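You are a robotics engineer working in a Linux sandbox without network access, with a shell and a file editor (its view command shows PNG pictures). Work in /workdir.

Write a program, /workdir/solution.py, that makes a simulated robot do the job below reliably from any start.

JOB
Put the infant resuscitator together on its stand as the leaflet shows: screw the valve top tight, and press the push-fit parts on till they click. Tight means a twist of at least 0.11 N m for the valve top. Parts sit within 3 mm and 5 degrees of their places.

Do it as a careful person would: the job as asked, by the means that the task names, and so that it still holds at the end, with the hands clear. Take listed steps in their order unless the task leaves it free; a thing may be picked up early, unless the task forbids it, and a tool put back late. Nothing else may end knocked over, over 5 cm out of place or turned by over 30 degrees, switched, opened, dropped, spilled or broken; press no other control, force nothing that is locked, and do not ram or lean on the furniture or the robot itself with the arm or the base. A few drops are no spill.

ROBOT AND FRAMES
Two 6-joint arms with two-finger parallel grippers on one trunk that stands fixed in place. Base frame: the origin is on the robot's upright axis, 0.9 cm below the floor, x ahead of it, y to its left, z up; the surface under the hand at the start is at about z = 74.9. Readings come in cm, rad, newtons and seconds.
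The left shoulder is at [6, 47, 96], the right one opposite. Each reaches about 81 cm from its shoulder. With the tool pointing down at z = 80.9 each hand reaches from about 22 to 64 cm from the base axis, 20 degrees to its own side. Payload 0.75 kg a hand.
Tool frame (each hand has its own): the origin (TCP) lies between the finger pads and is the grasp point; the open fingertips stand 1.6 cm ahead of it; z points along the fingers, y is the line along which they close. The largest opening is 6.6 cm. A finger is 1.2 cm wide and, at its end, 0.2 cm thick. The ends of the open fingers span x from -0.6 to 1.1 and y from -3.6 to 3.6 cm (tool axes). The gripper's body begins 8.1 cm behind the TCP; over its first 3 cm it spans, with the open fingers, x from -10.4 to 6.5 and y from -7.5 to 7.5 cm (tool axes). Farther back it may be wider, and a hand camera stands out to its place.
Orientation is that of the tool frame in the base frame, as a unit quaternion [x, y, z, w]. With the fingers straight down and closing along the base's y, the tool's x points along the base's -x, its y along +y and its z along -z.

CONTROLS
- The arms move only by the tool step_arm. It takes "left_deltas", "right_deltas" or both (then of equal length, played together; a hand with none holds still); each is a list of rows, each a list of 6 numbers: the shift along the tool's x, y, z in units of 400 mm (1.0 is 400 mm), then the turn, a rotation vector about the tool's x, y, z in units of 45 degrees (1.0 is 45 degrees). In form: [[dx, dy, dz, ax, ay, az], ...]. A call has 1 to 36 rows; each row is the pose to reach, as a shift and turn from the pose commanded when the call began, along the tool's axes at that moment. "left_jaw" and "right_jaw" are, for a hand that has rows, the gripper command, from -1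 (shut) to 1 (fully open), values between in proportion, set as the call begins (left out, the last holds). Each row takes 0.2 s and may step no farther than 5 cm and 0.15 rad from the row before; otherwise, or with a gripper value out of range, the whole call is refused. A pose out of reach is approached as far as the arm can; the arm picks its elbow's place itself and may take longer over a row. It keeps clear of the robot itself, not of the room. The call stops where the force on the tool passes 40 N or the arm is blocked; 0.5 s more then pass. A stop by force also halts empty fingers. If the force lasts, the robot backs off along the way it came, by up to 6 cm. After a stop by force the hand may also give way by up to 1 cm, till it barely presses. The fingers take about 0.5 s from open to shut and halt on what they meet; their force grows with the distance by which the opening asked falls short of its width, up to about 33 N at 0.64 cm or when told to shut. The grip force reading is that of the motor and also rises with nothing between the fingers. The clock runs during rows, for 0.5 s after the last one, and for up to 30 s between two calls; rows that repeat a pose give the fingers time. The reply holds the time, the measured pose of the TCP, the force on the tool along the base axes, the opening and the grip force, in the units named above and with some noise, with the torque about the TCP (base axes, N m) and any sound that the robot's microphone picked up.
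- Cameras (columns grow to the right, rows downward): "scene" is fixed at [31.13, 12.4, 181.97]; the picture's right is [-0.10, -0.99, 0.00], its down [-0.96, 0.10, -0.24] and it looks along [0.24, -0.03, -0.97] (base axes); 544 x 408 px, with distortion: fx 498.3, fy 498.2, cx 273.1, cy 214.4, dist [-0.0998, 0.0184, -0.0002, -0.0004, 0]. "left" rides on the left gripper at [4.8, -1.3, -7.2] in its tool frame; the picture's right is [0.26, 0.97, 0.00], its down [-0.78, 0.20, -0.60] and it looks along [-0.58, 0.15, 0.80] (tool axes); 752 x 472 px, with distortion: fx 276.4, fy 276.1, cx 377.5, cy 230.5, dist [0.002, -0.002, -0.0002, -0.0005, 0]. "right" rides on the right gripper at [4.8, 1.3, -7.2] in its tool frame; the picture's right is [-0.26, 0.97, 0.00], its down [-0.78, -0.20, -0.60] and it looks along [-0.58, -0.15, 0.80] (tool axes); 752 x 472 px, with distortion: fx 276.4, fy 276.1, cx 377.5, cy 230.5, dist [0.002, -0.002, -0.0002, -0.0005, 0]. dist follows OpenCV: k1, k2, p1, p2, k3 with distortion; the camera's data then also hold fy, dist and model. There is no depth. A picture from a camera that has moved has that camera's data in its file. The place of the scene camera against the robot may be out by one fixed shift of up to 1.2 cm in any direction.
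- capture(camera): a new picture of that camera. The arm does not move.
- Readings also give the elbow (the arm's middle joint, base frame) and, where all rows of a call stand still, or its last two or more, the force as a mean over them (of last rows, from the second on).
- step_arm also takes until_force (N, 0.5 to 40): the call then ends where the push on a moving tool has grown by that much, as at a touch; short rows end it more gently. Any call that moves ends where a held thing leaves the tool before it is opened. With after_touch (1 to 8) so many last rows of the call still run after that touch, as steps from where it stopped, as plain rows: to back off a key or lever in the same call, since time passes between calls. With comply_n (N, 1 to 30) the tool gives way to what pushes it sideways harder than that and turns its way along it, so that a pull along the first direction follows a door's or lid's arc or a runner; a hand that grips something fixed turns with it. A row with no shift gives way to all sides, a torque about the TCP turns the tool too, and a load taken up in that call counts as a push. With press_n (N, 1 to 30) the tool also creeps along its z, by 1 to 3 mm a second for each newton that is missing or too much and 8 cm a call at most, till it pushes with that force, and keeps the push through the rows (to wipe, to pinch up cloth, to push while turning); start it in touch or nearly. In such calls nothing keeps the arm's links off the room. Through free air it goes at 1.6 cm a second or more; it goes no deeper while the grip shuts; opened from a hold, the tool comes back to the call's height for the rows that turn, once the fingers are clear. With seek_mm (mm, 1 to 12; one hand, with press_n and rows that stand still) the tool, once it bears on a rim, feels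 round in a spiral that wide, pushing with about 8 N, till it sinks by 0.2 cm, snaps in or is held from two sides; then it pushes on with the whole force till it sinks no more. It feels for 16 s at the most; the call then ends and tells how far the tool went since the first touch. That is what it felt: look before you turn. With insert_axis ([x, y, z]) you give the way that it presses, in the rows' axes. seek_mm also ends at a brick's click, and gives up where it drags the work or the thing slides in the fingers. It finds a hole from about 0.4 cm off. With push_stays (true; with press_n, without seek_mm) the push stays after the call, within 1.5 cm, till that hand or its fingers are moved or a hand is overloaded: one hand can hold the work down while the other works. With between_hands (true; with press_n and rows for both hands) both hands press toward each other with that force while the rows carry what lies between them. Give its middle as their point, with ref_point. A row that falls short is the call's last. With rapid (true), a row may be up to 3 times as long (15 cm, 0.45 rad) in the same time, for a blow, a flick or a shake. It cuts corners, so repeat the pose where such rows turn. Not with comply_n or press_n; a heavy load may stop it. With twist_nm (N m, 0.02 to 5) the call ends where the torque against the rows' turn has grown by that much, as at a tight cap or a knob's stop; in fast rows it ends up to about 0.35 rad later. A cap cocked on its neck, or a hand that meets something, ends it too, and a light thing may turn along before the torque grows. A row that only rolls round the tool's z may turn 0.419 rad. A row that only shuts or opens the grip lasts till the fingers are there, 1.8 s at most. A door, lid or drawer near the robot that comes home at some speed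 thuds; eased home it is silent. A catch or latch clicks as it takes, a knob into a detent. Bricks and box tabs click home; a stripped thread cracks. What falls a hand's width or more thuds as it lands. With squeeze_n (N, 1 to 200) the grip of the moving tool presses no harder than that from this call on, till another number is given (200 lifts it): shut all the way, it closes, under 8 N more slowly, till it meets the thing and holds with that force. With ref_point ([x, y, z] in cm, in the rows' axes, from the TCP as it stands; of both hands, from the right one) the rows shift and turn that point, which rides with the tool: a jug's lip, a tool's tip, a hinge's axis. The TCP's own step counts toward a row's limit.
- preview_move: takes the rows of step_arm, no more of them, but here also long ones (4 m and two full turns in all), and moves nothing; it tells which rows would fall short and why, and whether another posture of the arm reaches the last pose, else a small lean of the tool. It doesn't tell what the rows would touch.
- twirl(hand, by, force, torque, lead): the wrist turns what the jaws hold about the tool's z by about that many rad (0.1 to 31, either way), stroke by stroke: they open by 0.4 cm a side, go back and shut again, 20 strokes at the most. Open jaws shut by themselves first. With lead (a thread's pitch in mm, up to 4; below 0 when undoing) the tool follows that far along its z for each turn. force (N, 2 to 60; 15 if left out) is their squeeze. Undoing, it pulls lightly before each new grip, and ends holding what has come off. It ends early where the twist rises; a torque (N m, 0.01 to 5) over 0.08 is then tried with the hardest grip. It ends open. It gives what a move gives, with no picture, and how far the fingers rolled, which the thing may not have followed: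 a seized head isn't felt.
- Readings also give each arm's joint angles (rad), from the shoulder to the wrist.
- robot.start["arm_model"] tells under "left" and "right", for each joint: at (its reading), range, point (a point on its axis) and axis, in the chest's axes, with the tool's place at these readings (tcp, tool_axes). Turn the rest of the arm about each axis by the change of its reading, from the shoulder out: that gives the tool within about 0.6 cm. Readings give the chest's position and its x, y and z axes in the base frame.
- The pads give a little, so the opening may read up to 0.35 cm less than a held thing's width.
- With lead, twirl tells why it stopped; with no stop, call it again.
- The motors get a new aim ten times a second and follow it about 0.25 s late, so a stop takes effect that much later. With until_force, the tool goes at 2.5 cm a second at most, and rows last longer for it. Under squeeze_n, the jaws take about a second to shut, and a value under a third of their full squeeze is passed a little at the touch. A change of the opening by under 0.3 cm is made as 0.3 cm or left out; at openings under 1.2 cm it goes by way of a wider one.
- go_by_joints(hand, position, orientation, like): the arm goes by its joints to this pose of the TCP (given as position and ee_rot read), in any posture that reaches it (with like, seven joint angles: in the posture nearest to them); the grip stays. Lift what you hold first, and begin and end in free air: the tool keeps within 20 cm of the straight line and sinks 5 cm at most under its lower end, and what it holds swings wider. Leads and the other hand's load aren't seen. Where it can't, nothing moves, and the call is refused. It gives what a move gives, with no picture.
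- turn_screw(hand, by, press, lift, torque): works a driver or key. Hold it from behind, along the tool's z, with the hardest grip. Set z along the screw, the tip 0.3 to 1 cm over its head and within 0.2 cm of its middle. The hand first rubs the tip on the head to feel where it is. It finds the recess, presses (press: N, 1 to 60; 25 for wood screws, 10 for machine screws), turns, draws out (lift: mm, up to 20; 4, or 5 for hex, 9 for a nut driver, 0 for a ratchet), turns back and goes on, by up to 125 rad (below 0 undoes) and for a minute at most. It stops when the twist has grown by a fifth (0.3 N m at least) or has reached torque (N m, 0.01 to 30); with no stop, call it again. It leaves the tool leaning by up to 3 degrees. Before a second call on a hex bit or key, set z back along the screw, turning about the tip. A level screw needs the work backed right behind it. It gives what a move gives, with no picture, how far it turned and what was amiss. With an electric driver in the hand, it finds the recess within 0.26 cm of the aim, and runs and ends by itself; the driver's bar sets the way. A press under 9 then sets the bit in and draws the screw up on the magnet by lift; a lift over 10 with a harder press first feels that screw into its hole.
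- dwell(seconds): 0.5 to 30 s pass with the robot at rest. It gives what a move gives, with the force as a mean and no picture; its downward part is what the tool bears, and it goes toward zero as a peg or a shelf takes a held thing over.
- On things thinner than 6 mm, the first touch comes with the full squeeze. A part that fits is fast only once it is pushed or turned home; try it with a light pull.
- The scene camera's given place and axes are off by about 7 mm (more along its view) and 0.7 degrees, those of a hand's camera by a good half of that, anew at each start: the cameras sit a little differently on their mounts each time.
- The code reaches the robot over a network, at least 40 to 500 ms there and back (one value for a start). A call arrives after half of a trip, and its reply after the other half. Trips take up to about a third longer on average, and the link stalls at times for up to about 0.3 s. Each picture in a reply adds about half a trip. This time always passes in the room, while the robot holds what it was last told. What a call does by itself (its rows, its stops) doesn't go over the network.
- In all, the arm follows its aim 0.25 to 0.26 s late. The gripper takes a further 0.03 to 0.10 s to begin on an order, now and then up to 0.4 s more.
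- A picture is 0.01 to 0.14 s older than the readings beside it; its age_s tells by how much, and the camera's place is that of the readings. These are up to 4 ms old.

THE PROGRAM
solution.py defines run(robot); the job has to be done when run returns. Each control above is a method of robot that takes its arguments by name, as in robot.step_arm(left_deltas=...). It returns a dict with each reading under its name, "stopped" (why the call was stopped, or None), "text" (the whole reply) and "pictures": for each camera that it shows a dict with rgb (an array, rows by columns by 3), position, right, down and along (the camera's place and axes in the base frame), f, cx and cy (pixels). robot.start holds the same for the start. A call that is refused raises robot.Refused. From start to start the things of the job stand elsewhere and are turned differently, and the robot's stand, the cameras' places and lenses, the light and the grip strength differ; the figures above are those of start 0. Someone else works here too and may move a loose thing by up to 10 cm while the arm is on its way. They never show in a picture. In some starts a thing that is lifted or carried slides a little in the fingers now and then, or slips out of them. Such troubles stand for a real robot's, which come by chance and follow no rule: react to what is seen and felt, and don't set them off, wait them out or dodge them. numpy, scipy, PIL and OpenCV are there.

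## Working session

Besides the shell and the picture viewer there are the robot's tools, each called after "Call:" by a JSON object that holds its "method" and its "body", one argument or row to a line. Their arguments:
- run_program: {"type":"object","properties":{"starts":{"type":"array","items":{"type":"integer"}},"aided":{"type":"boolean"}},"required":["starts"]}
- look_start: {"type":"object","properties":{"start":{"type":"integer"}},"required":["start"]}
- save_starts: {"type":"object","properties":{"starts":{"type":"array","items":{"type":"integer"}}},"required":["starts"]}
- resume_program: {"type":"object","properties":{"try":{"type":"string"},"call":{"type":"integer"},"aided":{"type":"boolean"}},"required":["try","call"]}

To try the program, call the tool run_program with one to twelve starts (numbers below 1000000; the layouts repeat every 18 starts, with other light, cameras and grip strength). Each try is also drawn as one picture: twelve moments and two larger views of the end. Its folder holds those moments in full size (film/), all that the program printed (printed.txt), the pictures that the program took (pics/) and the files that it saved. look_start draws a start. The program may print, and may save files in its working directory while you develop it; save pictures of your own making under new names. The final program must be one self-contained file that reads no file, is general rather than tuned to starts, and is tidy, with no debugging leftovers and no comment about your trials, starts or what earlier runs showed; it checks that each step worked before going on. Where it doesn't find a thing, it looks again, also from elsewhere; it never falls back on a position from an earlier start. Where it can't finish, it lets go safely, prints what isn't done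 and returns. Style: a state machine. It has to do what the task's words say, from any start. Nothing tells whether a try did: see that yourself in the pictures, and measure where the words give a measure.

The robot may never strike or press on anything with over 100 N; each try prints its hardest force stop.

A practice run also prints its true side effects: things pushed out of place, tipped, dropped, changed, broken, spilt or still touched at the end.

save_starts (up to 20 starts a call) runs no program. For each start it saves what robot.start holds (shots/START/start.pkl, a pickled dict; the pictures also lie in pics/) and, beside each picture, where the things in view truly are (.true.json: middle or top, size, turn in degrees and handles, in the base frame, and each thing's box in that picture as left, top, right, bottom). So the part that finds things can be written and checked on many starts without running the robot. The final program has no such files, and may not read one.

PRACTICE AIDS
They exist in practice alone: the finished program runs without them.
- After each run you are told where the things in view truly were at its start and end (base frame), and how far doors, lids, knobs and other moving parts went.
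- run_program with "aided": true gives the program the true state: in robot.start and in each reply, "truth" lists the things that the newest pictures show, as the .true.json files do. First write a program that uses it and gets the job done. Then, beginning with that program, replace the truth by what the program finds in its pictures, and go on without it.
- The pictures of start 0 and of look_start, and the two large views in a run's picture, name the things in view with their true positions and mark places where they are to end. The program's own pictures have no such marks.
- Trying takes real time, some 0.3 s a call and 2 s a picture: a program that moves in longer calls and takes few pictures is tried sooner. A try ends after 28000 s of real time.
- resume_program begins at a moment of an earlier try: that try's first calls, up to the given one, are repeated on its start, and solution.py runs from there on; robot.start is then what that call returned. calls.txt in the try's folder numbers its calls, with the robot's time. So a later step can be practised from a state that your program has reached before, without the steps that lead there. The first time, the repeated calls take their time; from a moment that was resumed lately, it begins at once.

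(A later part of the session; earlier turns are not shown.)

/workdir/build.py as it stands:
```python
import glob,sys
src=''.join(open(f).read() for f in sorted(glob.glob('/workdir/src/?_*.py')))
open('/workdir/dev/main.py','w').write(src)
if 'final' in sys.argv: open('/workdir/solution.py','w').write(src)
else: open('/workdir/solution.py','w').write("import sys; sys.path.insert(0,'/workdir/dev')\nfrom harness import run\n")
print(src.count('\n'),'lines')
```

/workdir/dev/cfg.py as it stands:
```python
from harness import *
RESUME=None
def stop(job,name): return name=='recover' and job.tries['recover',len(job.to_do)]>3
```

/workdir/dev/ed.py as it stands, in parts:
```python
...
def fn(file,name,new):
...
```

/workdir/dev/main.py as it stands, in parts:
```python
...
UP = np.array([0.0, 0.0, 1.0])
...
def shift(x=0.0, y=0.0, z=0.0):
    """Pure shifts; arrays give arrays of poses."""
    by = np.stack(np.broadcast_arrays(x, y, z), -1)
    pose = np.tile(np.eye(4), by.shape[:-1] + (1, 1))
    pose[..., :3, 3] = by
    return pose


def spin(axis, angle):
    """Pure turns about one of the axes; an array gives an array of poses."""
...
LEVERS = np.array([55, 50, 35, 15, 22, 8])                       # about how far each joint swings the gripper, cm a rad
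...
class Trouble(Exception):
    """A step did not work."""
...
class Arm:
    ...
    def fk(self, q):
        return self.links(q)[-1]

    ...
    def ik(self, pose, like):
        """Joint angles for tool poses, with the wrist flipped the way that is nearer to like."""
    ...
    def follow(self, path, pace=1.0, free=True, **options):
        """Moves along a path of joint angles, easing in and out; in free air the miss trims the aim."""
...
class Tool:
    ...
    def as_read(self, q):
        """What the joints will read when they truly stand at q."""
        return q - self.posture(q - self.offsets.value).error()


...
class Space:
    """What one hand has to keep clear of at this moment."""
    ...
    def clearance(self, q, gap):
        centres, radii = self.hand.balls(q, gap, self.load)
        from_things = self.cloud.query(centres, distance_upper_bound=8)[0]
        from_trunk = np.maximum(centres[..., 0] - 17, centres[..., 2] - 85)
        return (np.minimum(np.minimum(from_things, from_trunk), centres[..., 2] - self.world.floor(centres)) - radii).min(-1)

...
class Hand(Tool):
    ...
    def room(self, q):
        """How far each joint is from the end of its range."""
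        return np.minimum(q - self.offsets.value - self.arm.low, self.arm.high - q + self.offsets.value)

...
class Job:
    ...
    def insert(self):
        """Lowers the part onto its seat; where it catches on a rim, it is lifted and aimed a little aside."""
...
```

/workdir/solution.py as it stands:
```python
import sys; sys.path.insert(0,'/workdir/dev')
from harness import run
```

```bash
cd /workdir; cat dev/ed.py; cat > /tmp/e.py <<'EOF'
import sys;sys.path.insert(0,'/workdir/dev')
from ed import *
fn('f','travel','''    def ways(self, start, goal, detours):
        """Ways between two postures, the shortest first: straight, over the top, and by some random detours."""
        ends = []
        for q in (start, goal):
            inward = -spin(Z, q[0])[:3, 0]
            vias = [self.arm.ik(shift(*up * UP + back * inward) @ self.arm.fk(q), q)
                    for up, back in ((5, 2), (12, 6), (3, 12), (22, 14))]
            vias += list(q + self.world.dice.normal(0, 7 / LEVERS, (detours, 6)))
            ends.append([[]] + [[via] for via in vias if self.room(via).min() > 0])
        folded = [np.r_[q[0], self.rest[1:]] for q in (start, goal)]
        ways = [np.array([start, *a, *middle, *b, goal]) for a in ends[0] for b in ends[1] for middle in ([], folded)]
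        return sorted(ways, key=lambda way: (np.abs(np.diff(way, axis=0)) @ LEVERS).sum())

    def travel(self, goal, jaw=None):
        """Goes to a posture by the shortest way that is clear."""
        space = Space(self)
        gaps = {self.arm.gap, self.arm.gap if jaw is None else jaw}
        for wanted, detours in ((1.5, 0), (0.8, 0), (0.8, 15), (0.3, 15)):
            for way in self.ways(self.q, goal, detours):
                along = np.r_[0, (np.abs(np.diff(way, axis=0)) @ LEVERS).cumsum()]
                at = np.linspace(0, along[-1], int(along[-1] / 2) + 2)
                path = np.stack([np.interp(at, along, joint) for joint in way.T], 1)
                clear = np.min([space.clearance(path, gap) for gap in gaps], 0)
                needed = np.minimum(np.minimum(clear[0] + 0.03 * at, clear[-1] + 0.03 * at[::-1]) - 0.15, wanted)
                if (clear >= needed).all():
                    dbg('way', wanted, detours) if wanted < 1 else 0
                    return self.arm.follow([self.as_read(q) for q in way[1:]], jaw=jaw)
        raise Trouble(f"no clear way for the {self.side} arm")
''')
EOF
python /tmp/e.py; grep -n "travel(" src/*.py; python build.py; cd dev; N=4 OMP_NUM_THREADS=1 OPENBLAS_NUM_THREADS=1 python sim.py '[10,14]' '[0]' why 2>&1 | tail -30
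```

```text
import re,glob
def sub(old,new,count=1):
    F=[f for f in glob.glob('/workdir/src/?_*.py')+['/workdir/dev/harness.py'] if old in open(f).read()]
    assert len(F)==1,(F,old);s=open(F[0]).read();assert count==0 or s.count(old)==count,(s.count(old),old);open(F[0],'w').write(s.replace(old,new))
def fn(file,name,new):
    "replace a def (with its decorators) in src/<file>_*.py"
    f=glob.glob(f'/workdir/src/{file}_*.py')[0];L=open(f).read().split('\n')
    I=[i for i,l in enumerate(L) if re.match(rf'\s*(def|class) {name}\b',l)];assert len(I)==1,(name,I)
    i=I[0];ind=len(L[i])-len(L[i].lstrip());j=i+1
    while j<len(L) and (not L[j].strip() or len(L[j])-len(L[j].lstrip())>ind):j+=1
    if new.strip():
        while not L[j-1].strip():j-=1
    while L[i-1].strip().startswith('@'):i-=1
    open(f,'w').write('\n'.join(L[:i]+(new.strip('\n').split('\n') if new.strip() else [])+L[j:]))
src/f_world.py:268:    def travel(self, goal, jaw=None):
src/f_world.py:286:            self.travel(self.rest)
src/f_world.py:374:        self.travel(q[cost.argmin()], jaw=OPEN)
src/h_job.py:117:        hand.travel(hand.arm.ik(raised(thing.pose @ held, 5), q), jaw=opening)
src/h_job.py:141:                    hand.travel(q.clip(hand.arm.low + 0.08, hand.arm.high - 0.08), jaw=OPEN)
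src/h_job.py:320:        hand.travel(high)
src/h_job.py:343:        hand.travel(hand.arm.ik(raised(poses[best], 4), q[best]))
src/h_job.py:479:            hand.travel(hand.arm.ik(hand.arm.fk(upright) @ shift(5, 0, -1), upright), jaw=TOP.grip.opening)
src/h_job.py:490:        helper.travel(helper.arm.ik(body.pose @ held @ shift(z=-6), q), jaw=BY_THE_SIDE.opening)
2242 lines
cpu 23.959144016
```

```bash
cd /workdir; cat dev/harness.py; cat lg; df -h /workdir | tail -1
```

```text
"""dev wrapper: records calls, checkpoints states, logs errors against truth. Config in /workdir/dev/cfg.py"""
import main, lib, pickle, os, time, glob, traceback, importlib
from main import *
np.set_printoptions(precision=2,suppress=True,linewidth=220)
NAMES={'stand':'resuscitator stand','bag':'resuscitator bag','leaflet':'resuscitator leaflet'}
KINDS={k.name:k for k in vars(main).values() if isinstance(k,Kind)}
Kind.__reduce__=lambda s:(kind_named,(s.name,))
def kind_named(n): return KINDS[n]
Link.__getstate__=lambda s:{k:(v if k!='reply' else {a:b for a,b in v.items() if a!='pictures'}) for k,v in s.__dict__.items() if k!='robot'}
class G: truth={};f=None;rec=None;pic=0;t0=0;job=None;k=0
def log(*a): print(G.rec.n-1,*a,file=G.f,flush=True)
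main.print=lambda *a:(log('PRINT',*a),print(*a))
main.dbg=lambda *a:log('   dbg',*[np.round(x,2) if isinstance(x,float) else x for x in a])
main.truth=lambda k:(lambda t:t and '%s %s yaw %d tilt %d'%(k.name,t['centre'],t['yaw'],t['tilt']))(tr(k))
def tcentre(kind,t): return np.array([{'valve body':2,'exhaust diverter':.55}.get(kind.name,0),0,t['size'][2]/2])
def tr(kind): return G.truth.get(NAMES.get(kind.name,kind.name))
def truepose(kind,t):
    R=spin(Z,np.radians(t['yaw'])+{'exhaust diverter':np.pi,'leaflet':np.pi/2}.get(kind.name,0))@spin(Y,np.radians(t['tilt']))
    return shift(*t['centre'])@R@shift(*-tcentre(kind,t))
def overlay(pic,kind,pose,screens,text,size=240):
    o=Outline(pic,kind,pose,screens,3.);cc=put(pose,kind.centre);c=pic.pixels(cc);h=max(kind.size*pic.f/max(cc[2],3)*1.15,16)
    im,M=lib.crop((255*(pic.rgb/255)**.75).astype(np.uint8),c,h,size)
    for p,w in zip(o.pixels@M[:,:2].T+M[:,2],o.weights): cv2.circle(im,tuple(int(v) for v in np.rint(p*8)),6,(255,0,255) if w>.3 else (255,255,0),-1,cv2.LINE_AA,3)
    if pic.camera.parent: im=im[::-1,::-1].copy()
    im[:14]//=3;cv2.putText(im,text,(2,11),0,.4,(255,255,255),1,cv2.LINE_AA);return im
_pic=Link.picture
def picture(self,camera):
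    o=self.robot.capture(camera=camera);self.listen(o)
    if o.get('heard'):log('  !! heard in capture',o['heard'])
    for n,t in lib.truth(o).items():
        old=G.truth.get(n);j=G.job;k=KINDS.get({v:k for k,v in NAMES.items()}.get(n,n));T=j and j.things.get(k)
        if old and norm(np.subtract(t['centre'],old['centre']))>1 and not (T and k is j.kind and T.parent is not j.world.table): log('  !! MOVED',n,old['centre'],t['centre'],t.get('tilt'))
    G.truth.update(lib.truth(o));o['pictures'][camera].update(cam=camera,n=G.rec.n-1);return o['pictures'][camera]
Link.picture=picture
_measure=World.measure
_track=main.track
def track(*a,**k): G.last=a[:5];return _track(*a,**k)
main.track=track
def measure(self,pic,thing,*a,**k):
    c0=thing.centre;fit=_measure(self,pic,thing,*a,**k);t=tr(thing.kind);P=thing.pose
    if fit.share>0.02:
        _,shape,exp,doubt,scr=G.last
        pickle.dump(dict(n=pic.data['n'],cam=pic.data['cam'],white=pic.white,kind=thing.kind.name,squash=None if shape is thing.kind else shape.solids[0].place,exp=exp,doubt=doubt,scr=[(next((k.name for k in KINDS.values() if k.solids is s),s),e) for s,e in scr],pose=fit.pose,q=fit.quality,share=fit.share,err=t and put(P,tcentre(thing.kind,t))-t['centre'],state=G.state,held=thing.parent in self.hands,loose=thing.parent is self.table),G.seen);G.seen.flush()
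        log('   see',pic.data['cam'],thing.kind.name,'q %.2f sh %.2f d %.0f'%(fit.quality,fit.share,norm(fit.pose[:3,3])),'moved',thing.centre-c0,*(('err',put(P,tcentre(thing.kind,t))-t['centre'],'tilt %.1f/%d'%(np.degrees(lean(P)),t['tilt'])) if t else ('tilt %.1f'%np.degrees(lean(P)),)))
        G.k+=1;cv2.imwrite('fits/%04d_%04d.jpg'%(G.rec.n-1,G.k),overlay(pic,thing.kind,fit.pose,self.screens(pic,thing),'%d %s %s %.2f'%(G.rec.n-1,pic.data['cam'][0],thing.kind.name,fit.quality))[...,::-1])
    return fit
World.measure=measure
_call=Link.call
def call(self,name,**kw):
    o=_call(self,name,**kw)
    x=[l for l in o['text'].split('\n') if not l.startswith(('left_','right_','chest','time','right joints','left joints','stops so'))]
    if x:log('  !!',x)
    return o
Link.call=call
_jaw=Arm.set_jaw
def set_jaw(self,*a,**k):
    _jaw(self,*a,**k);log('   jaw',self.side,a,'gap',self.gap,'force',self.grip_force)
Arm.set_jaw=set_jaw
_follow=Arm.follow
def follow(self,path,pace=1.,free=True,**k):
    q=self.q.copy();_follow(self,path,pace,free,**k)
    if free: print(self.side=='left' and 1 or 0,*q,*path[-1],*self.aim,*self.q,*self.urge,file=open('moves.txt','a'))
Arm.follow=follow
_line=Hand.line
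def line(self,pose,*a,**k):
    r=_line(self,pose,*a,**k);log('   line',self.side,'miss',put(self.pose,TIP)-put(pose,TIP),'q',self.q,'dq',np.round(1000*(self.q-self.arm.ik(pose,self.q)),1),'lean %.0f'%np.degrees(np.pi-lean(pose)));return r
Hand.line=line
_step=Job.step
def step(self,state):
    n=G.rec.n-1;G.state=name=state.__name__
    log('STATE',name,self.kind.name if self.to_do else '','t %.0f cpu %.0f'%(self.link.reply['time_s'],time.process_time()-G.t0))
    pickle.dump((self,name,G.truth),open('ck/%04d_%s.pkl'%(n,name),'wb'))
    if G.cfg.stop(self,name): return None
    return _step(self,state)
Job.step=step
_note=World.note
def note(self,kind,pose,spread):
    new=kind not in self.things;T=_note(self,kind,pose,spread);t=tr(kind)
    if new: log('   found',kind.name,T.centre,'tilt %.0f'%np.degrees(lean(pose)),*(('true',t['centre'],t['tilt']) if t else ()))
    return T
World.note=note
def run(robot,resume=None,rec=None):
    import cfg;G.cfg=cfg;G.t0=time.process_time()
    for d in('fits','ck'):os.makedirs(d,exist_ok=True)
    G.f=open('log.txt','w');G.seen=open('seen.pkl','wb');G.rec=robot=rec or lib.Rec(robot)
    try:
        if resume or robot.start['time_s']>0:
            r,n,*nm=resume or cfg.RESUME
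            job,name,G.truth=pickle.load(open(sorted(glob.glob(f'/workdir/runs/{r}*/ck/{n:04d}_{nm[0] if nm else ""}*.pkl'),key=os.path.getmtime)[0],'rb'));job.link.robot=robot;robot.n=n+1;G.job=job
            job.run(getattr(job,getattr(cfg,'STATE',None) or name))
        else:
            G.truth=lib.truth(robot.start);G.job=job=Job(robot);job.run(job.survey)
    except Exception:
        log(traceback.format_exc());print(traceback.format_exc()[-150:])
    log('END cpu %.0f'%(time.process_time()-G.t0))
#!/bin/bash
# lg run [pattern]
grep -E "${2:-dbg|!!|STATE|jaw|Error|Trouble|File}" /workdir/runs/$1*/log.txt | cut -c1-${3:-200}
/dev/vda        252G  6.8G   75G   9% /
```

Call:
{"method": "run_program", "body": {
  "starts": [45,46,47,48,49,50,51,52,53,55,58,60],
  "aided": true
}}

```text
start 45: the program ran to its end; ended at 2372 s after 1261 calls; force stops 0; side effects: resus limiter is still touched; picture: runs/029_start45/film.png
truly, at the start (base frame, cm): resuscitator stand middle [47.0, -4.0, 75.3], turned -5.0 degrees; intake housing middle [32.3, 28.0, 77.3], turned 20.0 degrees; intake disc middle [47.9, 33.0, 74.9], turned -79.0 degrees; lip valve middle [22.9, -12.2, 74.7], turned -11.0 degrees; membrane ring middle [29.7, -33.5, 74.8], turned 8.0 degrees; resuscitator bag middle [63.8, 14.5, 76.6], turned 156.0 degrees; valve body middle [43.6, 23.0, 76.3], turned -87.0 degrees; valve top middle [30.1, -21.9, 76.8], turned 12.0 degrees; exhaust diverter middle [38.9, -20.2, 75.1], turned -14.0 degrees; face mask middle [38.6, -41.8, 75.5], turned -29.0 degrees; pressure limiter middle [44.8, -34.9, 74.5], turned 136.0 degrees; valve parts tray middle [33.2, -26.9, 74.2], turned -100.0 degrees; resuscitator leaflet middle [67.0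, -25.9, 86.8], turned -96.0 degrees; bag parts tray middle [42.6, 28.9, 74.2], turned -114.0 degrees
truly, at the end (base frame, cm): resuscitator stand middle [37.7, -3.6, 75.3], turned -1.0 degrees; intake housing middle [37.7, -3.5, 77.8], turned -60.0 degrees; resuscitator bag middle [37.7, -3.5, 84.8], turned -108.0 degrees; valve body middle [38.4, -5.4, 92.1], turned -70.0 degrees; valve top middle [37.7, -3.5, 95.6], turned -51.0 degrees; exhaust diverter middle [37.5, -3.0, 95.4], turned -72.0 degrees; face mask middle [37.7, -3.5, 98.2], turned -48.0 degrees; pressure limiter middle [38.8, -8.7, 95.2], turned 179.0 degrees; valve parts tray middle [33.2, -26.9, 74.2], turned -100.0 degrees; resuscitator leaflet middle [67.0, -25.9, 86.8], turned -96.0 degrees; bag parts tray middle [42.6, 28.9, 74.2], turned -114.0 degrees
pick: the intake housing is no longer where it was
insert: the pressure limiter does not go on
insert: the pressure limiter does not go on
insert: the pressure limiter does not go on
insert: the pressure limiter does not go on

start 46: the program ran to its end; ended at 1527 s after 800 calls; force stops 0; side effects: none; picture: runs/029_start46/film.png
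truly, at the start (base frame, cm): resuscitator stand middle [42.9, 1.9, 76.5], turned 24.0 degrees; intake housing middle [41.5, 31.1, 78.5], turned 84.0 degrees; intake disc middle [39.9, 25.0, 76.1], turned -167.0 degrees; lip valve middle [56.7, -16.4, 76.0], turned 69.0 degrees; membrane ring middle [34.6, -35.6, 76.1], turned -81.0 degrees; resuscitator bag middle [50.7, 24.9, 78.6], turned 32.0 degrees; valve body middle [35.9, 42.6, 76.7], turned 54.0 degrees; valve top middle [30.8, -29.2, 78.0], turned 118.0 degrees; exhaust diverter middle [42.5, -26.7, 76.4], turned -102.0 degrees; face mask middle [45.6, -34.9, 77.5], turned 31.0 degrees; pressure limiter middle [55.6, -28.7, 75.8], turned -179.0 degrees; valve parts tray middle [38.9, -27.6, 75.4], turned -81.0 degrees; resuscitator leaflet middle [74.0, -20.4, 88.0], turned -103.0 degrees; bag parts tray middle [45.9, 28.7, 75.4], turned -103.0 degrees
truly, at the end (base frame, cm): resuscitator stand middle [37.5, 3.0, 76.5], turned 21.0 degrees; intake housing middle [37.5, 2.9, 79.0], turned 47.0 degrees; lip valve middle [37.5, 2.9, 96.0], turned 98.0 degrees; resuscitator bag middle [37.5, 2.9, 86.1], turned 102.0 degrees; valve body middle [35.6, 2.3, 93.4], turned -162.0 degrees; valve top middle [37.5, 2.9, 96.9], turned -74.0 degrees; exhaust diverter middle [38.0, 3.2, 96.6], turned -157.0 degrees; face mask middle [37.5, 2.9, 99.5], turned -4.0 degrees; pressure limiter middle [32.7, 1.4, 95.4], turned -164.0 degrees; bag parts tray middle [45.9, 28.7, 75.4], turned -103.0 degrees; valve parts tray middle [38.9, -27.6, 75.4], turned -81.0 degrees; theatre towel middle [58.0, -59.5, 77.0], its own corners [[55.8, -61.4, 74.8], [51.8, -69.8, 78.0], [60.8, -66.8, 78.5], [62.8, -52.2, 74.8]],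 19% lying open
The resuscitator is put together.

start 47: the program ran to its end; ended at 2467 s after 1520 calls; force stops 1, the hardest at 40 N; side effects: resus ring is still touched; picture: runs/029_start47/film.png
truly, at the start (base frame, cm): resuscitator stand middle [49.6, 2.5, 76.1], turned -154.0 degrees; intake housing middle [55.3, 20.5, 78.1], turned 82.0 degrees; intake disc middle [48.4, 31.1, 75.7], turned -87.0 degrees; lip valve middle [61.3, -25.7, 76.3], turned 179.0 degrees; membrane ring middle [51.0, -40.3, 75.6], turned -172.0 degrees; resuscitator bag middle [55.8, 31.9, 78.2], turned -172.0 degrees; valve body middle [64.4, 20.2, 77.1], turned 7.0 degrees; valve top middle [44.2, -30.2, 77.6], turned -115.0 degrees; exhaust diverter middle [54.7, -25.8, 75.9], turned -119.0 degrees; face mask middle [61.5, -38.1, 77.1], turned -51.0 degrees; pressure limiter middle [44.1, -23.0, 76.1], turned -161.0 degrees; valve parts tray middle [52.7, -32.3, 75.0], turned -86.0 degrees; bag parts tray middle [54.1, 28.6, 75.0], turned -91.0 degrees
truly, at the end (base frame, cm): resuscitator stand middle [42.2, -5.0, 76.1], turned -152.0 degrees; intake housing middle [42.3, -4.9, 78.6], turned 66.0 degrees; lip valve middle [42.2, -4.9, 95.6], turned -129.0 degrees; membrane ring middle [42.3, -4.9, 100.2], turned -149.0 degrees; resuscitator bag middle [42.3, -4.9, 85.6], turned -149.0 degrees; valve body middle [40.8, -6.3, 92.9], turned -138.0 degrees; valve top middle [42.3, -4.9, 96.4], turned -20.0 degrees; exhaust diverter middle [54.7, -25.8, 75.9], turned -119.0 degrees; face mask middle [61.5, -38.1, 77.1], turned -51.0 degrees; pressure limiter middle [43.9, -23.1, 76.1], turned -176.0 degrees; valve parts tray middle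 [52.7, -32.3, 75.0], turned -86.0 degrees; bag parts tray middle [54.1, 28.6, 75.0], turned -91.0 degrees
screw: the fingers missed the valve top
insert: the membrane ring does not go on
insert: the membrane ring does not go on
insert: the membrane ring does not go on
insert: the membrane ring does not go on

start 48: the program ran to its end; ended at 2055 s after 1017 calls; force stops 0; side effects: none; picture: runs/029_start48/film.png
truly, at the start (base frame, cm): resuscitator stand middle [41.7, 14.4, 74.9], turned 20.0 degrees; intake housing middle [54.1, 26.7, 76.1], turned 160.0 degrees; intake disc middle [37.7, 46.8, 74.5], turned 50.0 degrees; lip valve middle [55.9, -19.5, 75.1], turned 71.0 degrees; membrane ring middle [50.6, -9.7, 74.4], turned -3.0 degrees; resuscitator bag middle [57.2, 42.5, 76.2], turned -10.0 degrees; valve body middle [29.9, 42.6, 75.9], turned 154.0 degrees; valve top middle [47.9, -17.5, 76.4], turned -167.0 degrees; exhaust diverter middle [61.6, -9.6, 74.7], turned 71.0 degrees; face mask middle [63.9, -25.1, 75.9], turned -158.0 degrees; pressure limiter middle [48.8, -28.2, 74.9], turned 90.0 degrees; bag parts tray middle [40.7, 38.4, 73.8], turned -85.0 degrees
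truly, at the end (base frame, cm): resuscitator stand middle [39.3, 4.6, 74.9], turned 18.0 degrees; intake housing middle [39.3, 4.6, 77.4], turned 130.0 degrees; resuscitator bag middle [39.3, 4.6, 84.4], turned 88.0 degrees; valve body middle [37.4, 4.1, 91.7], turned -164.0 degrees; valve top middle [39.3, 4.6, 95.2], turned -89.0 degrees; exhaust diverter middle [39.8, 4.8, 95.0], turned -160.0 degrees; face mask middle [39.3, 4.6, 97.8], turned -116.0 degrees; pressure limiter middle [34.5, 3.3, 93.7], turned -107.0 degrees; bag parts tray middle [40.7, 38.4, 73.8], turned -85.0 degrees
hold_body: no clear way for the right arm
hold_body: no clear way for the right arm
hold_body: no clear way for the right arm
The resuscitator is put together.

start 49: the program ran to its end; ended at 2165 s after 886 calls; force stops 1, the hardest at 40 N; side effects: none; picture: runs/029_start49/film.png
truly, at the start (base frame, cm): resuscitator stand middle [57.3, -2.1, 75.0], turned -50.0 degrees; intake housing middle [48.6, 29.6, 77.0], turned 83.0 degrees; intake disc middle [66.4, 23.6, 73.8], turned -14.0 degrees; lip valve middle [56.8, -20.3, 74.5], turned 113.0 degrees; membrane ring middle [53.7, -39.0, 74.6], turned 156.0 degrees; resuscitator bag middle [58.4, 34.0, 77.1], turned 125.0 degrees; valve body middle [49.1, 16.5, 76.0], turned -39.0 degrees; valve top middle [45.5, -33.2, 76.5], turned -95.0 degrees; exhaust diverter middle [58.9, -29.1, 74.9], turned 88.0 degrees; face mask middle [55.2, -48.0, 75.2], turned -143.0 degrees; pressure limiter middle [51.3, -25.3, 75.1], turned -124.0 degrees; valve parts tray middle [51.0, -33.7, 73.9], turned -95.0 degrees; bag parts tray middle [53.2, 25.8, 73.9], turned -77.0 degrees; resuscitator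 leaflet middle [78.8, -30.4, 86.5], turned -101.0 degrees
truly, at the end (base frame, cm): resuscitator stand middle [45.7, -8.6, 75.0], turned -50.0 degrees; intake housing middle [45.7, -8.6, 77.5], turned -15.0 degrees; resuscitator bag middle [45.7, -8.6, 84.5], turned 147.0 degrees; valve body middle [44.2, -10.0, 91.8], turned -139.0 degrees; valve top middle [45.7, -8.6, 95.3], turned 5.0 degrees; exhaust diverter middle [46.1, -8.2, 95.1], turned -135.0 degrees; face mask middle [45.7, -8.6, 97.9], turned -92.0 degrees; pressure limiter middle [41.9, -11.9, 93.8], turned 157.0 degrees; valve parts tray middle [51.0, -33.7, 73.9], turned -95.0 degrees; bag parts tray middle [52.9, 25.9, 73.9], turned -77.0 degrees
pick: the intake disc did not come along
The resuscitator is put together.

start 50: the program ran to its end; ended at 1979 s after 811 calls; force stops 0; side effects: resus diverter on the floor; picture: runs/029_start50/film.png
truly, at the start (base frame, cm): resuscitator stand middle [51.3, 8.3, 76.5], turned -147.0 degrees; intake housing middle [38.3, 32.2, 78.5], turned 42.0 degrees; intake disc middle [37.7, 49.0, 76.1], turned -9.0 degrees; lip valve middle [41.6, -8.1, 76.0], turned -170.0 degrees; membrane ring middle [32.8, -29.4, 75.3], turned 21.0 degrees; resuscitator bag middle [49.6, 45.7, 78.6], turned -124.0 degrees; valve body middle [37.5, 41.9, 77.5], turned 63.0 degrees; valve top middle [40.2, -24.0, 78.0], turned -85.0 degrees; exhaust diverter middle [51.9, -14.5, 76.4], turned 145.0 degrees; face mask middle [42.4, -32.0, 77.5], turned -109.0 degrees; pressure limiter middle [59.2, -41.3, 75.8], turned 102.0 degrees; valve parts tray middle [45.7, -23.6, 75.4], turned -85.0 degrees; bag parts tray middle [42.6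, 38.0, 75.4], turned -97.0 degrees
truly, at the end (base frame, cm): resuscitator stand middle [37.6, 1.9, 76.5], turned -149.0 degrees; lip valve middle [37.6, 2.0, 96.0], turned -158.0 degrees; membrane ring middle [37.6, 1.9, 96.3], turned 138.0 degrees; resuscitator bag middle [37.6, 1.9, 86.0], turned 125.0 degrees; valve body middle [35.8, 1.1, 93.3], turned -156.0 degrees; valve top middle [37.6, 1.9, 96.8], turned 15.0 degrees; exhaust diverter middle [-24.2, 151.0, 1.6], turned -125.0 degrees; face mask middle [42.4, -32.2, 77.5], turned -110.0 degrees; pressure limiter middle [59.2, -41.3, 75.8], turned 102.0 degrees; bag parts tray middle [42.6, 38.0, 75.4], turned -97.0 degrees; valve parts tray middle [45.7, -23.8, 75.4], turned -86.0 degrees; theatre towel middle [63.0, -52.7, 77.0], its own corners [[61.0, -54.8, 74.8], [57.7, -63.5, 78.0], [66.4, -59.8, 78.5], [67.3, -45.1, 74.8]], 19% lying open
align: the right arm was stopped: stopped in row 28 (right hand): the held thing left the tool; the commanded pose is now the measured one
search: there is nowhere else to look
Not done: mounting the exhaust diverter, mounting the face mask, mounting the pressure limiter

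start 51: the program ran to its end; ended at 2397 s after 1306 calls; force stops 0; side effects: resus limiter is still touched; picture: runs/029_start51/film.png
truly, at the start (base frame, cm): resuscitator stand middle [41.9, -2.7, 76.1], turned 179.0 degrees; intake housing middle [63.6, 22.2, 78.1], turned -136.0 degrees; intake disc middle [48.0, 35.8, 75.7], turned -122.0 degrees; lip valve middle [34.5, -30.5, 75.6], turned 95.0 degrees; membrane ring middle [43.3, -39.6, 75.7], turned -23.0 degrees; resuscitator bag middle [56.1, 36.0, 78.3], turned -100.0 degrees; valve body middle [56.0, 21.9, 77.1], turned -29.0 degrees; valve top middle [45.4, -23.8, 77.6], turned 90.0 degrees; exhaust diverter middle [53.9, -23.0, 76.0], turned -86.0 degrees; face mask middle [59.2, -31.2, 77.1], turned -133.0 degrees; pressure limiter middle [49.0, -31.1, 76.2], turned -173.0 degrees; valve parts tray middle [50.8, -29.3, 75.0], turned -86.0 degrees; bag parts tray middle [55.3, 27.8, 75.0], turned -77.0 degrees
truly, at the end (base frame, cm): resuscitator stand middle [39.9, -3.9, 76.1], turned 180.0 degrees; intake housing middle [39.9, -3.8, 78.6], turned -159.0 degrees; resuscitator bag middle [39.9, -3.8, 85.6], turned 92.0 degrees; valve body middle [40.5, -5.8, 92.9], turned -75.0 degrees; valve top middle [39.9, -3.8, 96.4], turned 129.0 degrees; exhaust diverter middle [39.8, -3.3, 96.2], turned -80.0 degrees; face mask middle [39.9, -3.8, 99.1], turned -87.0 degrees; pressure limiter middle [41.6, -8.7, 96.3], turned -87.0 degrees; valve parts tray middle [50.8, -29.3, 75.0], turned -86.0 degrees; bag parts tray middle [55.3, 27.8, 75.0], turned -77.0 degrees; resuscitator leaflet middle [80.7, -19.0, 87.6], turned -107.0 degrees
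pick: the left arm was stopped: stopped in row 14 (left hand): the held thing left the tool; the commanded pose is now the measured one
insert: the pressure limiter does not go on
insert: the pressure limiter does not go on
insert: the pressure limiter does not go on
insert: the pressure limiter does not go on

start 52: the program ran to its end; ended at 2810 s after 1303 calls; force stops 0; side effects: resus limiter is still touched; picture: runs/029_start52/film.png
truly, at the start (base frame, cm): resuscitator stand middle [50.6, -3.5, 75.6], turned -121.0 degrees; intake housing middle [62.3, 28.4, 76.8], turned 151.0 degrees; intake disc middle [39.3, 29.6, 75.2], turned -77.0 degrees; lip valve middle [41.5, -27.6, 75.9], turned 10.0 degrees; membrane ring middle [48.7, -40.8, 75.1], turned -8.0 degrees; resuscitator bag middle [47.8, 31.3, 77.7], turned -43.0 degrees; valve body middle [45.6, 20.8, 76.6], turned -71.0 degrees; valve top middle [44.7, -34.6, 77.1], turned -84.0 degrees; exhaust diverter middle [53.0, -27.5, 75.4], turned -84.0 degrees; face mask middle [58.7, -47.4, 75.8], turned 128.0 degrees; pressure limiter middle [58.2, -29.3, 75.6], turned -143.0 degrees; valve parts tray middle [50.2, -34.0, 74.5], turned -84.0 degrees; resuscitator leaflet middle [80.2, -28.0, 87.1], turned -81.0 degrees; bag parts tray middle [44.3, 26.6, 74.5], turned -100.0 degrees; theatre towel middle [63.6, -64.8, 76.0], its own corners [[61.5, -66.7, 73.9], [57.8, -75.3, 77.0], [66.7, -72.0, 77.6], [68.2, -57.3, 73.9]], 19% lying open
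truly, at the end (base frame, cm): resuscitator stand middle [41.1, -4.3, 75.6], turned -124.0 degrees; intake housing middle [41.2, -4.3, 78.1], turned 132.0 degrees; resuscitator bag middle [41.2, -4.3, 85.1], turned 158.0 degrees; valve body middle [40.4, -6.1, 92.4], turned -113.0 degrees; valve top middle [41.2, -4.3, 95.9], turned -131.0 degrees; exhaust diverter middle [41.4, -3.7, 95.7], turned -107.0 degrees; face mask middle [41.2, -4.3, 98.5], turned -163.0 degrees; pressure limiter middle [39.2, -9.0, 95.8], turned -98.0 degrees; valve parts tray middle [50.2, -34.0, 74.5], turned -84.0 degrees; bag parts tray middle [44.3, 26.6, 74.5], turned -100.0 degrees
insert: the pressure limiter does not go on
insert: the pressure limiter does not go on
insert: the pressure limiter does not go on
insert: the pressure limiter does not go on

start 53: the program ran to its end; ended at 1629 s after 817 calls; force stops 0; side effects: none; picture: runs/029_start53/film.png
truly, at the start (base frame, cm): resuscitator stand middle [57.4, -11.7, 75.0], turned -92.0 degrees; intake housing middle [46.4, 19.3, 77.0], turned -8.0 degrees; intake disc middle [47.1, 30.8, 74.6], turned 102.0 degrees; membrane ring middle [55.8, -33.9, 73.7], turned -116.0 degrees; resuscitator bag middle [58.4, 30.5, 77.1], turned -98.0 degrees; valve body middle [56.8, 17.1, 76.0], turned 93.0 degrees; valve top middle [34.3, -31.1, 76.5], turned -97.0 degrees; exhaust diverter middle [40.3, -24.1, 74.8], turned 81.0 degrees; face mask middle [41.5, -37.4, 76.0], turned -45.0 degrees; pressure limiter middle [39.8, -30.1, 75.0], turned 20.0 degrees; valve parts tray middle [39.8, -31.8, 73.9], turned -97.0 degrees; bag parts tray middle [54.6, 24.0, 73.9], turned -103.0 degrees
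truly, at the end (base frame, cm): resuscitator stand middle [39.5, -3.5, 75.0], turned -84.0 degrees; intake housing middle [39.5, -3.5, 77.5], turned -69.0 degrees; resuscitator bag middle [39.5, -3.5, 84.5], turned 112.0 degrees; valve body middle [37.4, -3.6, 91.8], turned -176.0 degrees; valve top middle [39.4, -3.5, 95.3], turned 67.0 degrees; exhaust diverter middle [40.0, -3.4, 95.1], turned -172.0 degrees; face mask middle [39.4, -3.5, 97.9], turned -96.0 degrees; pressure limiter middle [34.5, -3.8, 93.8], turned -108.0 degrees; valve parts tray middle [39.8, -31.8, 73.9], turned -97.0 degrees; theatre towel middle [50.8, -70.9, 75.4], its own corners [[48.3, -72.3, 73.3], [42.8, -79.9, 76.4], [52.3, -78.6, 77.0], [56.9, -64.6, 73.3]], 19% lying open; bag parts tray middle [54.6, 24.0, 73.9], turned -103.0 degrees
pick: the intake housing is no longer where it was
The resuscitator is put together.

start 55: the program ran to its end; ended at 1941 s after 885 calls; force stops 0; side effects: none; picture: runs/029_start55/film.png
truly, at the start (base frame, cm): resuscitator stand middle [40.6, -13.4, 75.9], turned -179.0 degrees; intake housing middle [56.3, 30.0, 77.1], turned 6.0 degrees; intake disc middle [38.0, 28.2, 74.7], turned 171.0 degrees; lip valve middle [31.2, -27.8, 75.3], turned 14.0 degrees; membrane ring middle [30.1, -33.9, 74.6], turned -45.0 degrees; resuscitator bag middle [56.2, 17.0, 78.0], turned 171.0 degrees; valve body middle [48.4, 12.8, 76.9], turned 106.0 degrees; valve top middle [38.5, -42.7, 77.4], turned 137.0 degrees; exhaust diverter middle [47.2, -36.1, 75.7], turned -142.0 degrees; face mask middle [46.9, -55.2, 76.9], turned 92.0 degrees; pressure limiter middle [39.6, -49.1, 75.9], turned 27.0 degrees; bag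 parts tray middle [50.1, 11.3, 74.8], turned -85.0 degrees; valve parts tray middle [41.9, -44.3, 74.8], turned -101.0 degrees; resuscitator leaflet middle [71.6, -37.2, 87.3], turned -91.0 degrees
truly, at the end (base frame, cm): resuscitator stand middle [34.3, -9.9, 75.9], turned 178.0 degrees; intake housing middle [34.3, -9.9, 78.4], turned -33.0 degrees; resuscitator bag middle [34.3, -9.9, 85.4], turned 156.0 degrees; valve body middle [34.3, -11.9, 92.7], turned -91.0 degrees; valve top middle [34.3, -9.9, 96.2], turned 84.0 degrees; exhaust diverter middle [34.4, -9.4, 96.0], turned -97.0 degrees; face mask middle [34.3, -9.9, 98.8], turned 165.0 degrees; pressure limiter middle [34.2, -14.9, 94.7], turned -129.0 degrees; valve parts tray middle [41.9, -44.3, 74.8], turned -101.0 degrees; resuscitator leaflet middle [71.6, -37.2, 87.3], turned -91.0 degrees
The resuscitator is put together.

start 58: the program ran to its end; ended at 1820 s after 959 calls; force stops 0; side effects: none; picture: runs/029_start58/film.png
truly, at the start (base frame, cm): resuscitator stand middle [52.1, 1.8, 75.4], turned -72.0 degrees; intake housing middle [54.8, 17.6, 76.6], turned 129.0 degrees; intake disc middle [43.6, 24.9, 75.0], turned 149.0 degrees; lip valve middle [57.5, -17.0, 75.7], turned 177.0 degrees; membrane ring middle [60.7, -21.9, 74.9], turned 107.0 degrees; resuscitator bag middle [38.6, 32.0, 77.5], turned -79.0 degrees; valve body middle [55.4, 37.3, 76.4], turned -8.0 degrees; valve top middle [48.2, -28.4, 76.9], turned -80.0 degrees; exhaust diverter middle [61.6, -35.0, 75.2], turned 6.0 degrees; face mask middle [39.0, -16.7, 75.6], turned -5.0 degrees; pressure limiter middle [66.3, -29.6, 74.6], turned -79.0 degrees; bag parts tray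 middle [47.8, 31.3, 74.3], turned -67.0 degrees
truly, at the end (base frame, cm): resuscitator stand middle [39.8, -3.6, 75.4], turned -68.0 degrees; intake housing middle [39.8, -3.6, 77.9], turned 108.0 degrees; lip valve middle [39.8, -3.6, 94.9], turned 163.0 degrees; resuscitator bag middle [39.8, -3.6, 84.9], turned 105.0 degrees; valve body middle [37.9, -4.3, 92.2], turned -160.0 degrees; valve top middle [39.8, -3.6, 95.7], turned -67.0 degrees; exhaust diverter middle [40.3, -3.4, 95.5], turned -158.0 degrees; face mask middle [39.8, -3.6, 98.3], turned -79.0 degrees; pressure limiter middle [35.1, -5.4, 94.2], turned -124.0 degrees; bag parts tray middle [47.8, 31.3, 74.3], turned -67.0 degrees; valve parts tray middle [53.6, -27.4, 74.3], turned -80.0 degrees
pick: the exhaust diverter is no longer where it was
The resuscitator is put together.

start 60: the program ran to its end; ended at 2823 s after 1360 calls; force stops 0; side effects: resus limiter is still touched; picture: runs/029_start60/film.png
truly, at the start (base frame, cm): resuscitator stand middle [58.3, -12.0, 76.6], turned -53.0 degrees; intake housing middle [53.8, 22.5, 78.6], turned 177.0 degrees; intake disc middle [55.1, 30.0, 76.2], turned -144.0 degrees; lip valve middle [56.6, -31.4, 76.0], turned 40.0 degrees; membrane ring middle [36.1, -39.2, 76.1], turned -24.0 degrees; resuscitator bag middle [71.5, 28.1, 78.7], turned 76.0 degrees; valve body middle [65.9, 18.7, 77.6], turned 86.0 degrees; valve top middle [36.7, -33.5, 78.1], turned -109.0 degrees; exhaust diverter middle [40.7, -26.6, 76.4], turned -33.0 degrees; face mask middle [43.8, -39.3, 77.6], turned 10.0 degrees; pressure limiter middle [50.7, -50.3, 75.8], turned -145.0 degrees; valve parts tray middle [41.8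, -35.3, 75.5], turned -109.0 degrees; bag parts tray middle [62.2, 24.3, 75.5], turned -101.0 degrees
truly, at the end (base frame, cm): resuscitator stand middle [42.0, -6.3, 76.6], turned -47.0 degrees; intake housing middle [42.1, -6.3, 79.1], turned 146.0 degrees; resuscitator bag middle [42.1, -6.3, 86.1], turned 127.0 degrees; valve body middle [40.5, -7.6, 93.4], turned -140.0 degrees; valve top middle [42.1, -6.3, 96.9], turned -176.0 degrees; exhaust diverter middle [42.5, -5.9, 96.6], turned -138.0 degrees; face mask middle [42.1, -6.3, 99.5], turned -42.0 degrees; pressure limiter middle [38.4, -9.6, 96.7], turned -81.0 degrees; valve parts tray middle [41.8, -35.3, 75.5], turned -109.0 degrees
insert: the pressure limiter does not go on
insert: the pressure limiter does not go on
insert: the pressure limiter does not go on
insert: the pressure limiter does not go on
```

```bash
cd /workdir; awk '/STATE approach pressure/{p=1} p' runs/029_start51/log.txt | grep -v "see .* \(bag\|intake\|lip\|membrane\|stand\)" | head -90 | cut -c1-190
```

```text
757 STATE approach pressure limiter t 1590 cpu 148
760    see right pressure limiter q 0.75 sh 1.00 d 17 moved [ 0.14  0.06 -0.01] err [ 0.28 -0.18 -0.12] tilt 89.8/90
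760 STATE pick pressure limiter t 1605 cpu 148
760    dbg hold right 1.34 90.0 0.0 [ 0.35  0.66  1.59 -0.    0.89  0.23]
762    see right pressure limiter q 0.67 sh 1.00 d 14 moved [-0.05 -0.03  0.01] err [ 0.24 -0.21 -0.11] tilt 89.9/90
763    line right miss [0.02 0.03 0.07] q [ 0.35  0.62  1.59 -0.    0.94  0.24] dq [ 1.5  2.1 -7.  -2.6  9.5  2.9] lean 0
764    see right pressure limiter q 0.68 sh 1.00 d 11 moved [ 0.03 -0.   -0.01] err [ 0.27 -0.21 -0.11] tilt 89.9/90
765    line right miss [ 0.01 -0.1  -0.01] q [0.35 0.65 1.6  0.   0.88 0.24] dq [-3.7 -2.9  6.   4.3 -7.3 -2. ] lean 0
769    jaw right (0, 6) gap 2.03 force 8.7
770    jaw right (0, 200.0) gap 1.99 force 31.6
771    line right miss [ 0.01 -0.03 -0.04] q [0.35 0.55 1.59 0.01 0.98 0.24] dq [ -2.2  -3.4   8.    4.2 -11.3  -3.2] lean 1
772    see right pressure limiter q 0.56 sh 0.89 d 9 moved [-0.04 -0.   -0.02] err [ 0.24 -0.16 -0.07] tilt 91.5/90
772 STATE carry pressure limiter t 1627 cpu 150
776 STATE align pressure limiter t 1648 cpu 150
777    see right pressure limiter q 0.60 sh 0.87 d 9 moved [ 0.02  0.02 -0.12] err [-0.13 -0.11  0.51] tilt 0.4/178
778    see left valve body q 0.80 sh 0.37 d 17 moved [ 0.03 -0.01  0.  ] err [ 0.08 -0.06  0.01] tilt 0.7/0
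778    see left valve top q 0.80 sh 0.26 d 15 moved [-0.03  0.    0.  ] err [-0.01 -0.06  0.02] tilt 0.6/0
778    see left exhaust diverter q 0.81 sh 0.35 d 14 moved [ 0. -0. -0.] err [ 0.13 -0.12  0.01] tilt 0.1/0
778    see left face mask q 0.64 sh 0.88 d 14 moved [ 0.04 -0.02 -0.02] err [ 0.05 -0.08 -0.05] tilt 0.3/0
779    see left valve top q 0.79 sh 0.25 d 15 moved [-0.01  0.    0.  ] err [ 0.01 -0.07  0.01] tilt 0.6/0
779    see left exhaust diverter q 0.81 sh 0.35 d 15 moved [-0.  0.  0.] err [ 0.14 -0.13  0.01] tilt 0.1/0
779    see left face mask q 0.65 sh 0.88 d 14 moved [ 0.01 -0.01 -0.  ] err [ 0.05 -0.08 -0.06] tilt 0.3/0
779    see left pressure limiter q 0.56 sh 0.76 d 17 moved [ 0.06  0.04 -0.02] err [-0.07 -0.08  0.49] tilt 0.8/178
780    see right valve top q 0.65 sh 0.44 d 13 moved [-0.01 -0.    0.  ] err [-0.03 -0.1   0.03] tilt 0.6/0
780    see right exhaust diverter q 0.76 sh 0.45 d 13 moved [ 0. -0.  0.] err [ 0.11 -0.16  0.02] tilt 0.1/0
780    see right face mask q 0.64 sh 0.17 d 14 moved [0. 0. 0.] err [ 0.01 -0.11 -0.04] tilt 0.2/0
780    see right pressure limiter q 0.58 sh 0.85 d 9 moved [-0. -0. -0.] err [-0.07 -0.09  0.49] tilt 0.6/178
781    line right miss [ 0.05 -0.   -0.17] q [ 0.82  0.34  2.31 -0.07 -1.12  0.02] dq [-1.3  5.  -1.2 -1.5 -2.   2.1] lean 92
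782    see left valve top q 0.79 sh 0.25 d 15 moved [-0. -0.  0.] err [-0.04 -0.1   0.03] tilt 0.6/0
782    see left exhaust diverter q 0.82 sh 0.35 d 15 moved [-0.  0.  0.] err [ 0.1  -0.16  0.03] tilt 0.1/0
782    see left face mask q 0.64 sh 0.88 d 14 moved [ 0.01 -0.01  0.  ] err [ 0.01 -0.11 -0.05] tilt 0.2/0
782    see left pressure limiter q 0.56 sh 0.76 d 18 moved [ 0.01 -0.    0.02] err [ 0.02 -0.1   0.5 ] tilt 0.8/178
783    see right valve top q 0.66 sh 0.42 d 13 moved [-0. -0.  0.] err [-0.04 -0.1   0.04] tilt 0.6/0
783    see right exhaust diverter q 0.73 sh 0.43 d 13 moved [0. 0. 0.] err [ 0.11 -0.16  0.03] tilt 0.1/0
783    see right face mask q 0.81 sh 0.14 d 14 moved [0. 0. 0.] err [ 0.01 -0.11 -0.04] tilt 0.2/0
783    see right pressure limiter q 0.61 sh 0.86 d 9 moved [-0. -0. -0.] err [ 0.02 -0.08  0.5 ] tilt 0.8/178
783 STATE insert pressure limiter t 1652 cpu 152
784    line right miss [ 0.14 -0.02  0.29] q [ 0.82  0.35  2.31 -0.07 -1.14  0.02] dq [ -2.5   1.8  -3.5  -0.1 -12.1   0.6] lean 92
784    dbg lower 1 [ 0.1  -0.12  1.38] 1.99 9.2
785    line right miss [ 0.17 -0.01  0.44] q [ 0.82  0.35  2.31 -0.07 -1.14  0.02] dq [-2.  -2.5 -4.3  1.6 -7.5 -0.7] lean 92
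785    dbg lower 2 [ 0.13 -0.14  1.4 ] 1.99 6.6
786    line right miss [ 0.17 -0.01  0.55] q [ 0.82  0.35  2.31 -0.06 -1.14  0.02] dq [-1.1 -6.  -4.2  4.1 -4.1 -0.4] lean 92
786    dbg lower 3 [ 0.13 -0.14  1.4 ] 1.99 8.7
787    see right pressure limiter q 0.61 sh 0.78 d 9 moved [-0.   -0.01 -0.01] err [-0.05 -0.11  0.5 ] tilt 1.1/177
788    see left valve top q 0.69 sh 0.24 d 15 moved [ 0.06 -0.01  0.01] err [-0.07 -0.11  0.05] tilt 0.6/0
788    see left exhaust diverter q 0.84 sh 0.35 d 15 moved [-0.01  0.01  0.  ] err [ 0.06 -0.16  0.04] tilt 0.2/0
788    see left face mask q 0.66 sh 0.88 d 14 moved [ 0.04 -0.03 -0.01] err [ 0.   -0.14 -0.04] tilt 0.5/0
788    see left pressure limiter q 0.58 sh 0.75 d 18 moved [-0.   -0.    0.01] err [-0.05 -0.11  0.51] tilt 1.7/177
789    see right valve top q 0.65 sh 0.42 d 13 moved [-0.02  0.01  0.01] err [ 0.03 -0.11  0.05] tilt 0.6/0
789    see right exhaust diverter q 0.71 sh 0.40 d 13 moved [ 0.01 -0.   -0.  ] err [ 0.08 -0.18  0.04] tilt 0.3/0
789    see right face mask q 0.80 sh 0.14 d 14 moved [ 0. -0.  0.] err [-0.01 -0.13 -0.04] tilt 0.5/0
789    see right pressure limiter q 0.61 sh 0.76 d 9 moved [-0.  0. -0.] err [-0.04 -0.12  0.5 ] tilt 1.5/177
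789    dbg seen [ 0.12 -0.13  1.39] 1.09
790    line right miss [ 0.01 -0.02  0.02] q [ 0.82  0.33  2.31 -0.06 -1.12  0.02] dq [ 0.6 -5.2  0.7  2.3 10.6  0.7] lean 93
790 STATE align pressure limiter t 1662 cpu 153
791    see right pressure limiter q 0.58 sh 0.87 d 9 moved [-0.   -0.   -0.01] err [-0.04 -0.14  0.37] tilt 0.6/177
792    see left valve body q 0.81 sh 0.37 d 17 moved [ 0.02 -0.01 -0.  ] err [-0.01 -0.08  0.05] tilt 0.6/0
792    see left valve top q 0.80 sh 0.26 d 15 moved [-0.03  0.    0.  ] err [-0.02 -0.07  0.06] tilt 0.6/0
792    see left exhaust diverter q 0.82 sh 0.35 d 15 moved [-0.01  0.   -0.01] err [ 0.1  -0.13  0.04] tilt 0.0/0
792    see left face mask q 0.66 sh 0.87 d 14 moved [ 0.02 -0.01 -0.01] err [ 0.03 -0.09 -0.05] tilt 0.3/0
793    see left valve top q 0.79 sh 0.25 d 15 moved [-0.01  0.    0.  ] err [-0.02 -0.08  0.05] tilt 0.6/0
793    see left exhaust diverter q 0.83 sh 0.35 d 15 moved [-0.  0. -0.] err [ 0.11 -0.14  0.03] tilt 0.0/0
793    see left face mask q 0.65 sh 0.87 d 14 moved [ 0.01 -0.01 -0.  ] err [ 0.03 -0.09 -0.05] tilt 0.3/0
793    see left pressure limiter q 0.55 sh 0.75 d 18 moved [0.01 0.01 0.03] err [-0.03 -0.13  0.4 ] tilt 1.1/177
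794    see right valve top q 0.67 sh 0.44 d 12 moved [ 0. -0. -0.] err [-0.02 -0.09  0.04] tilt 0.6/0
794    see right exhaust diverter q 0.73 sh 0.49 d 13 moved [0. 0. 0.] err [ 0.12 -0.15  0.03] tilt 0.1/0
794    see right face mask q 0.66 sh 0.18 d 13 moved [-0.  0.  0.] err [ 0.03 -0.09 -0.04] tilt 0.3/0
794    see right pressure limiter q 0.58 sh 0.86 d 9 moved [-0.  0. -0.] err [-0.04 -0.11  0.4 ] tilt 1.0/177
795    line right miss [ 0.01 -0.03 -0.08] q [ 0.8   0.34  2.31 -0.1  -1.12  0.04] dq [ 1.   2.2  0.7  4.2 -2.7 -0.9] lean 92
796    see left valve top q 0.79 sh 0.25 d 15 moved [-0.  0.  0.] err [-0.02 -0.09  0.05] tilt 0.7/0
796    see left exhaust diverter q 0.82 sh 0.35 d 15 moved [-0.  0. -0.] err [ 0.11 -0.14  0.03] tilt 0.1/0
796    see left face mask q 0.66 sh 0.87 d 14 moved [ 0.01 -0.   -0.  ] err [ 0.03 -0.09 -0.05] tilt 0.3/0
796    see left pressure limiter q 0.58 sh 0.75 d 18 moved [ 0.01  0.   -0.01] err [ 0.   -0.11  0.48] tilt 0.8/178
797    see right valve top q 0.67 sh 0.43 d 13 moved [-0. -0. -0.] err [-0.02 -0.09  0.05] tilt 0.7/0
797    see right exhaust diverter q 0.73 sh 0.42 d 13 moved [0. 0. 0.] err [ 0.11 -0.14  0.03] tilt 0.1/0
797    see right face mask q 0.77 sh 0.15 d 14 moved [-0.  0.  0.] err [ 0.02 -0.09 -0.04] tilt 0.3/0
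797    see right pressure limiter q 0.62 sh 0.90 d 9 moved [-0. -0. -0.] err [ 0.01 -0.11  0.46] tilt 0.7/178
797 STATE insert pressure limiter t 1667 cpu 155
798    line right miss [ 0.06 -0.06  0.21] q [ 0.8   0.34  2.31 -0.1  -1.12  0.04] dq [-0.4 -4.9  0.2  3.4  1.7 -0.5] lean 92
798    dbg lower 0 [-0.   -0.08  1.35] 1.99 7.2
803    line right miss [ 0.06 -0.07  0.29] q [ 0.8   0.35  2.31 -0.11 -1.14  0.04] dq [-1.5 -2.6  0.2  0.9 -7.5 -0.1] lean 92
803    dbg lower 1 [ 0.   -0.09  1.34] 1.99 7.9
804    line right miss [ 0.06 -0.08  0.44] q [ 0.8   0.35  2.31 -0.11 -1.14  0.04] dq [-1.7 -5.6  0.5  0.8 -7.7  0.5] lean 92
804    dbg lower 2 [-0.   -0.1   1.35] 1.99 8.7
805    line right miss [ 0.06 -0.09  0.54] q [ 0.8   0.35  2.31 -0.11 -1.15  0.04] dq [ -2.1  -5.5   0.7   0.8 -13.2   0.9] lean 92
805    dbg lower 3 [-0.   -0.11  1.34] 1.99 11.3
806    see right pressure limiter q 0.63 sh 0.76 d 9 moved [-0. -0. -0.] err [-0.05 -0.18  0.46] tilt 1.1/177
807    see left valve top q 0.77 sh 0.25 d 15 moved [-0.01 -0.01  0.01] err [-0.03 -0.09  0.06] tilt 0.6/0
807    see left exhaust diverter q 0.82 sh 0.35 d 15 moved [-0.    0.01 -0.  ] err [ 0.1  -0.14  0.04] tilt 0.0/0
807    see left face mask q 0.66 sh 0.88 d 14 moved [ 0.03 -0.02 -0.01] err [ 0.04 -0.11 -0.05] tilt 0.3/0
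```

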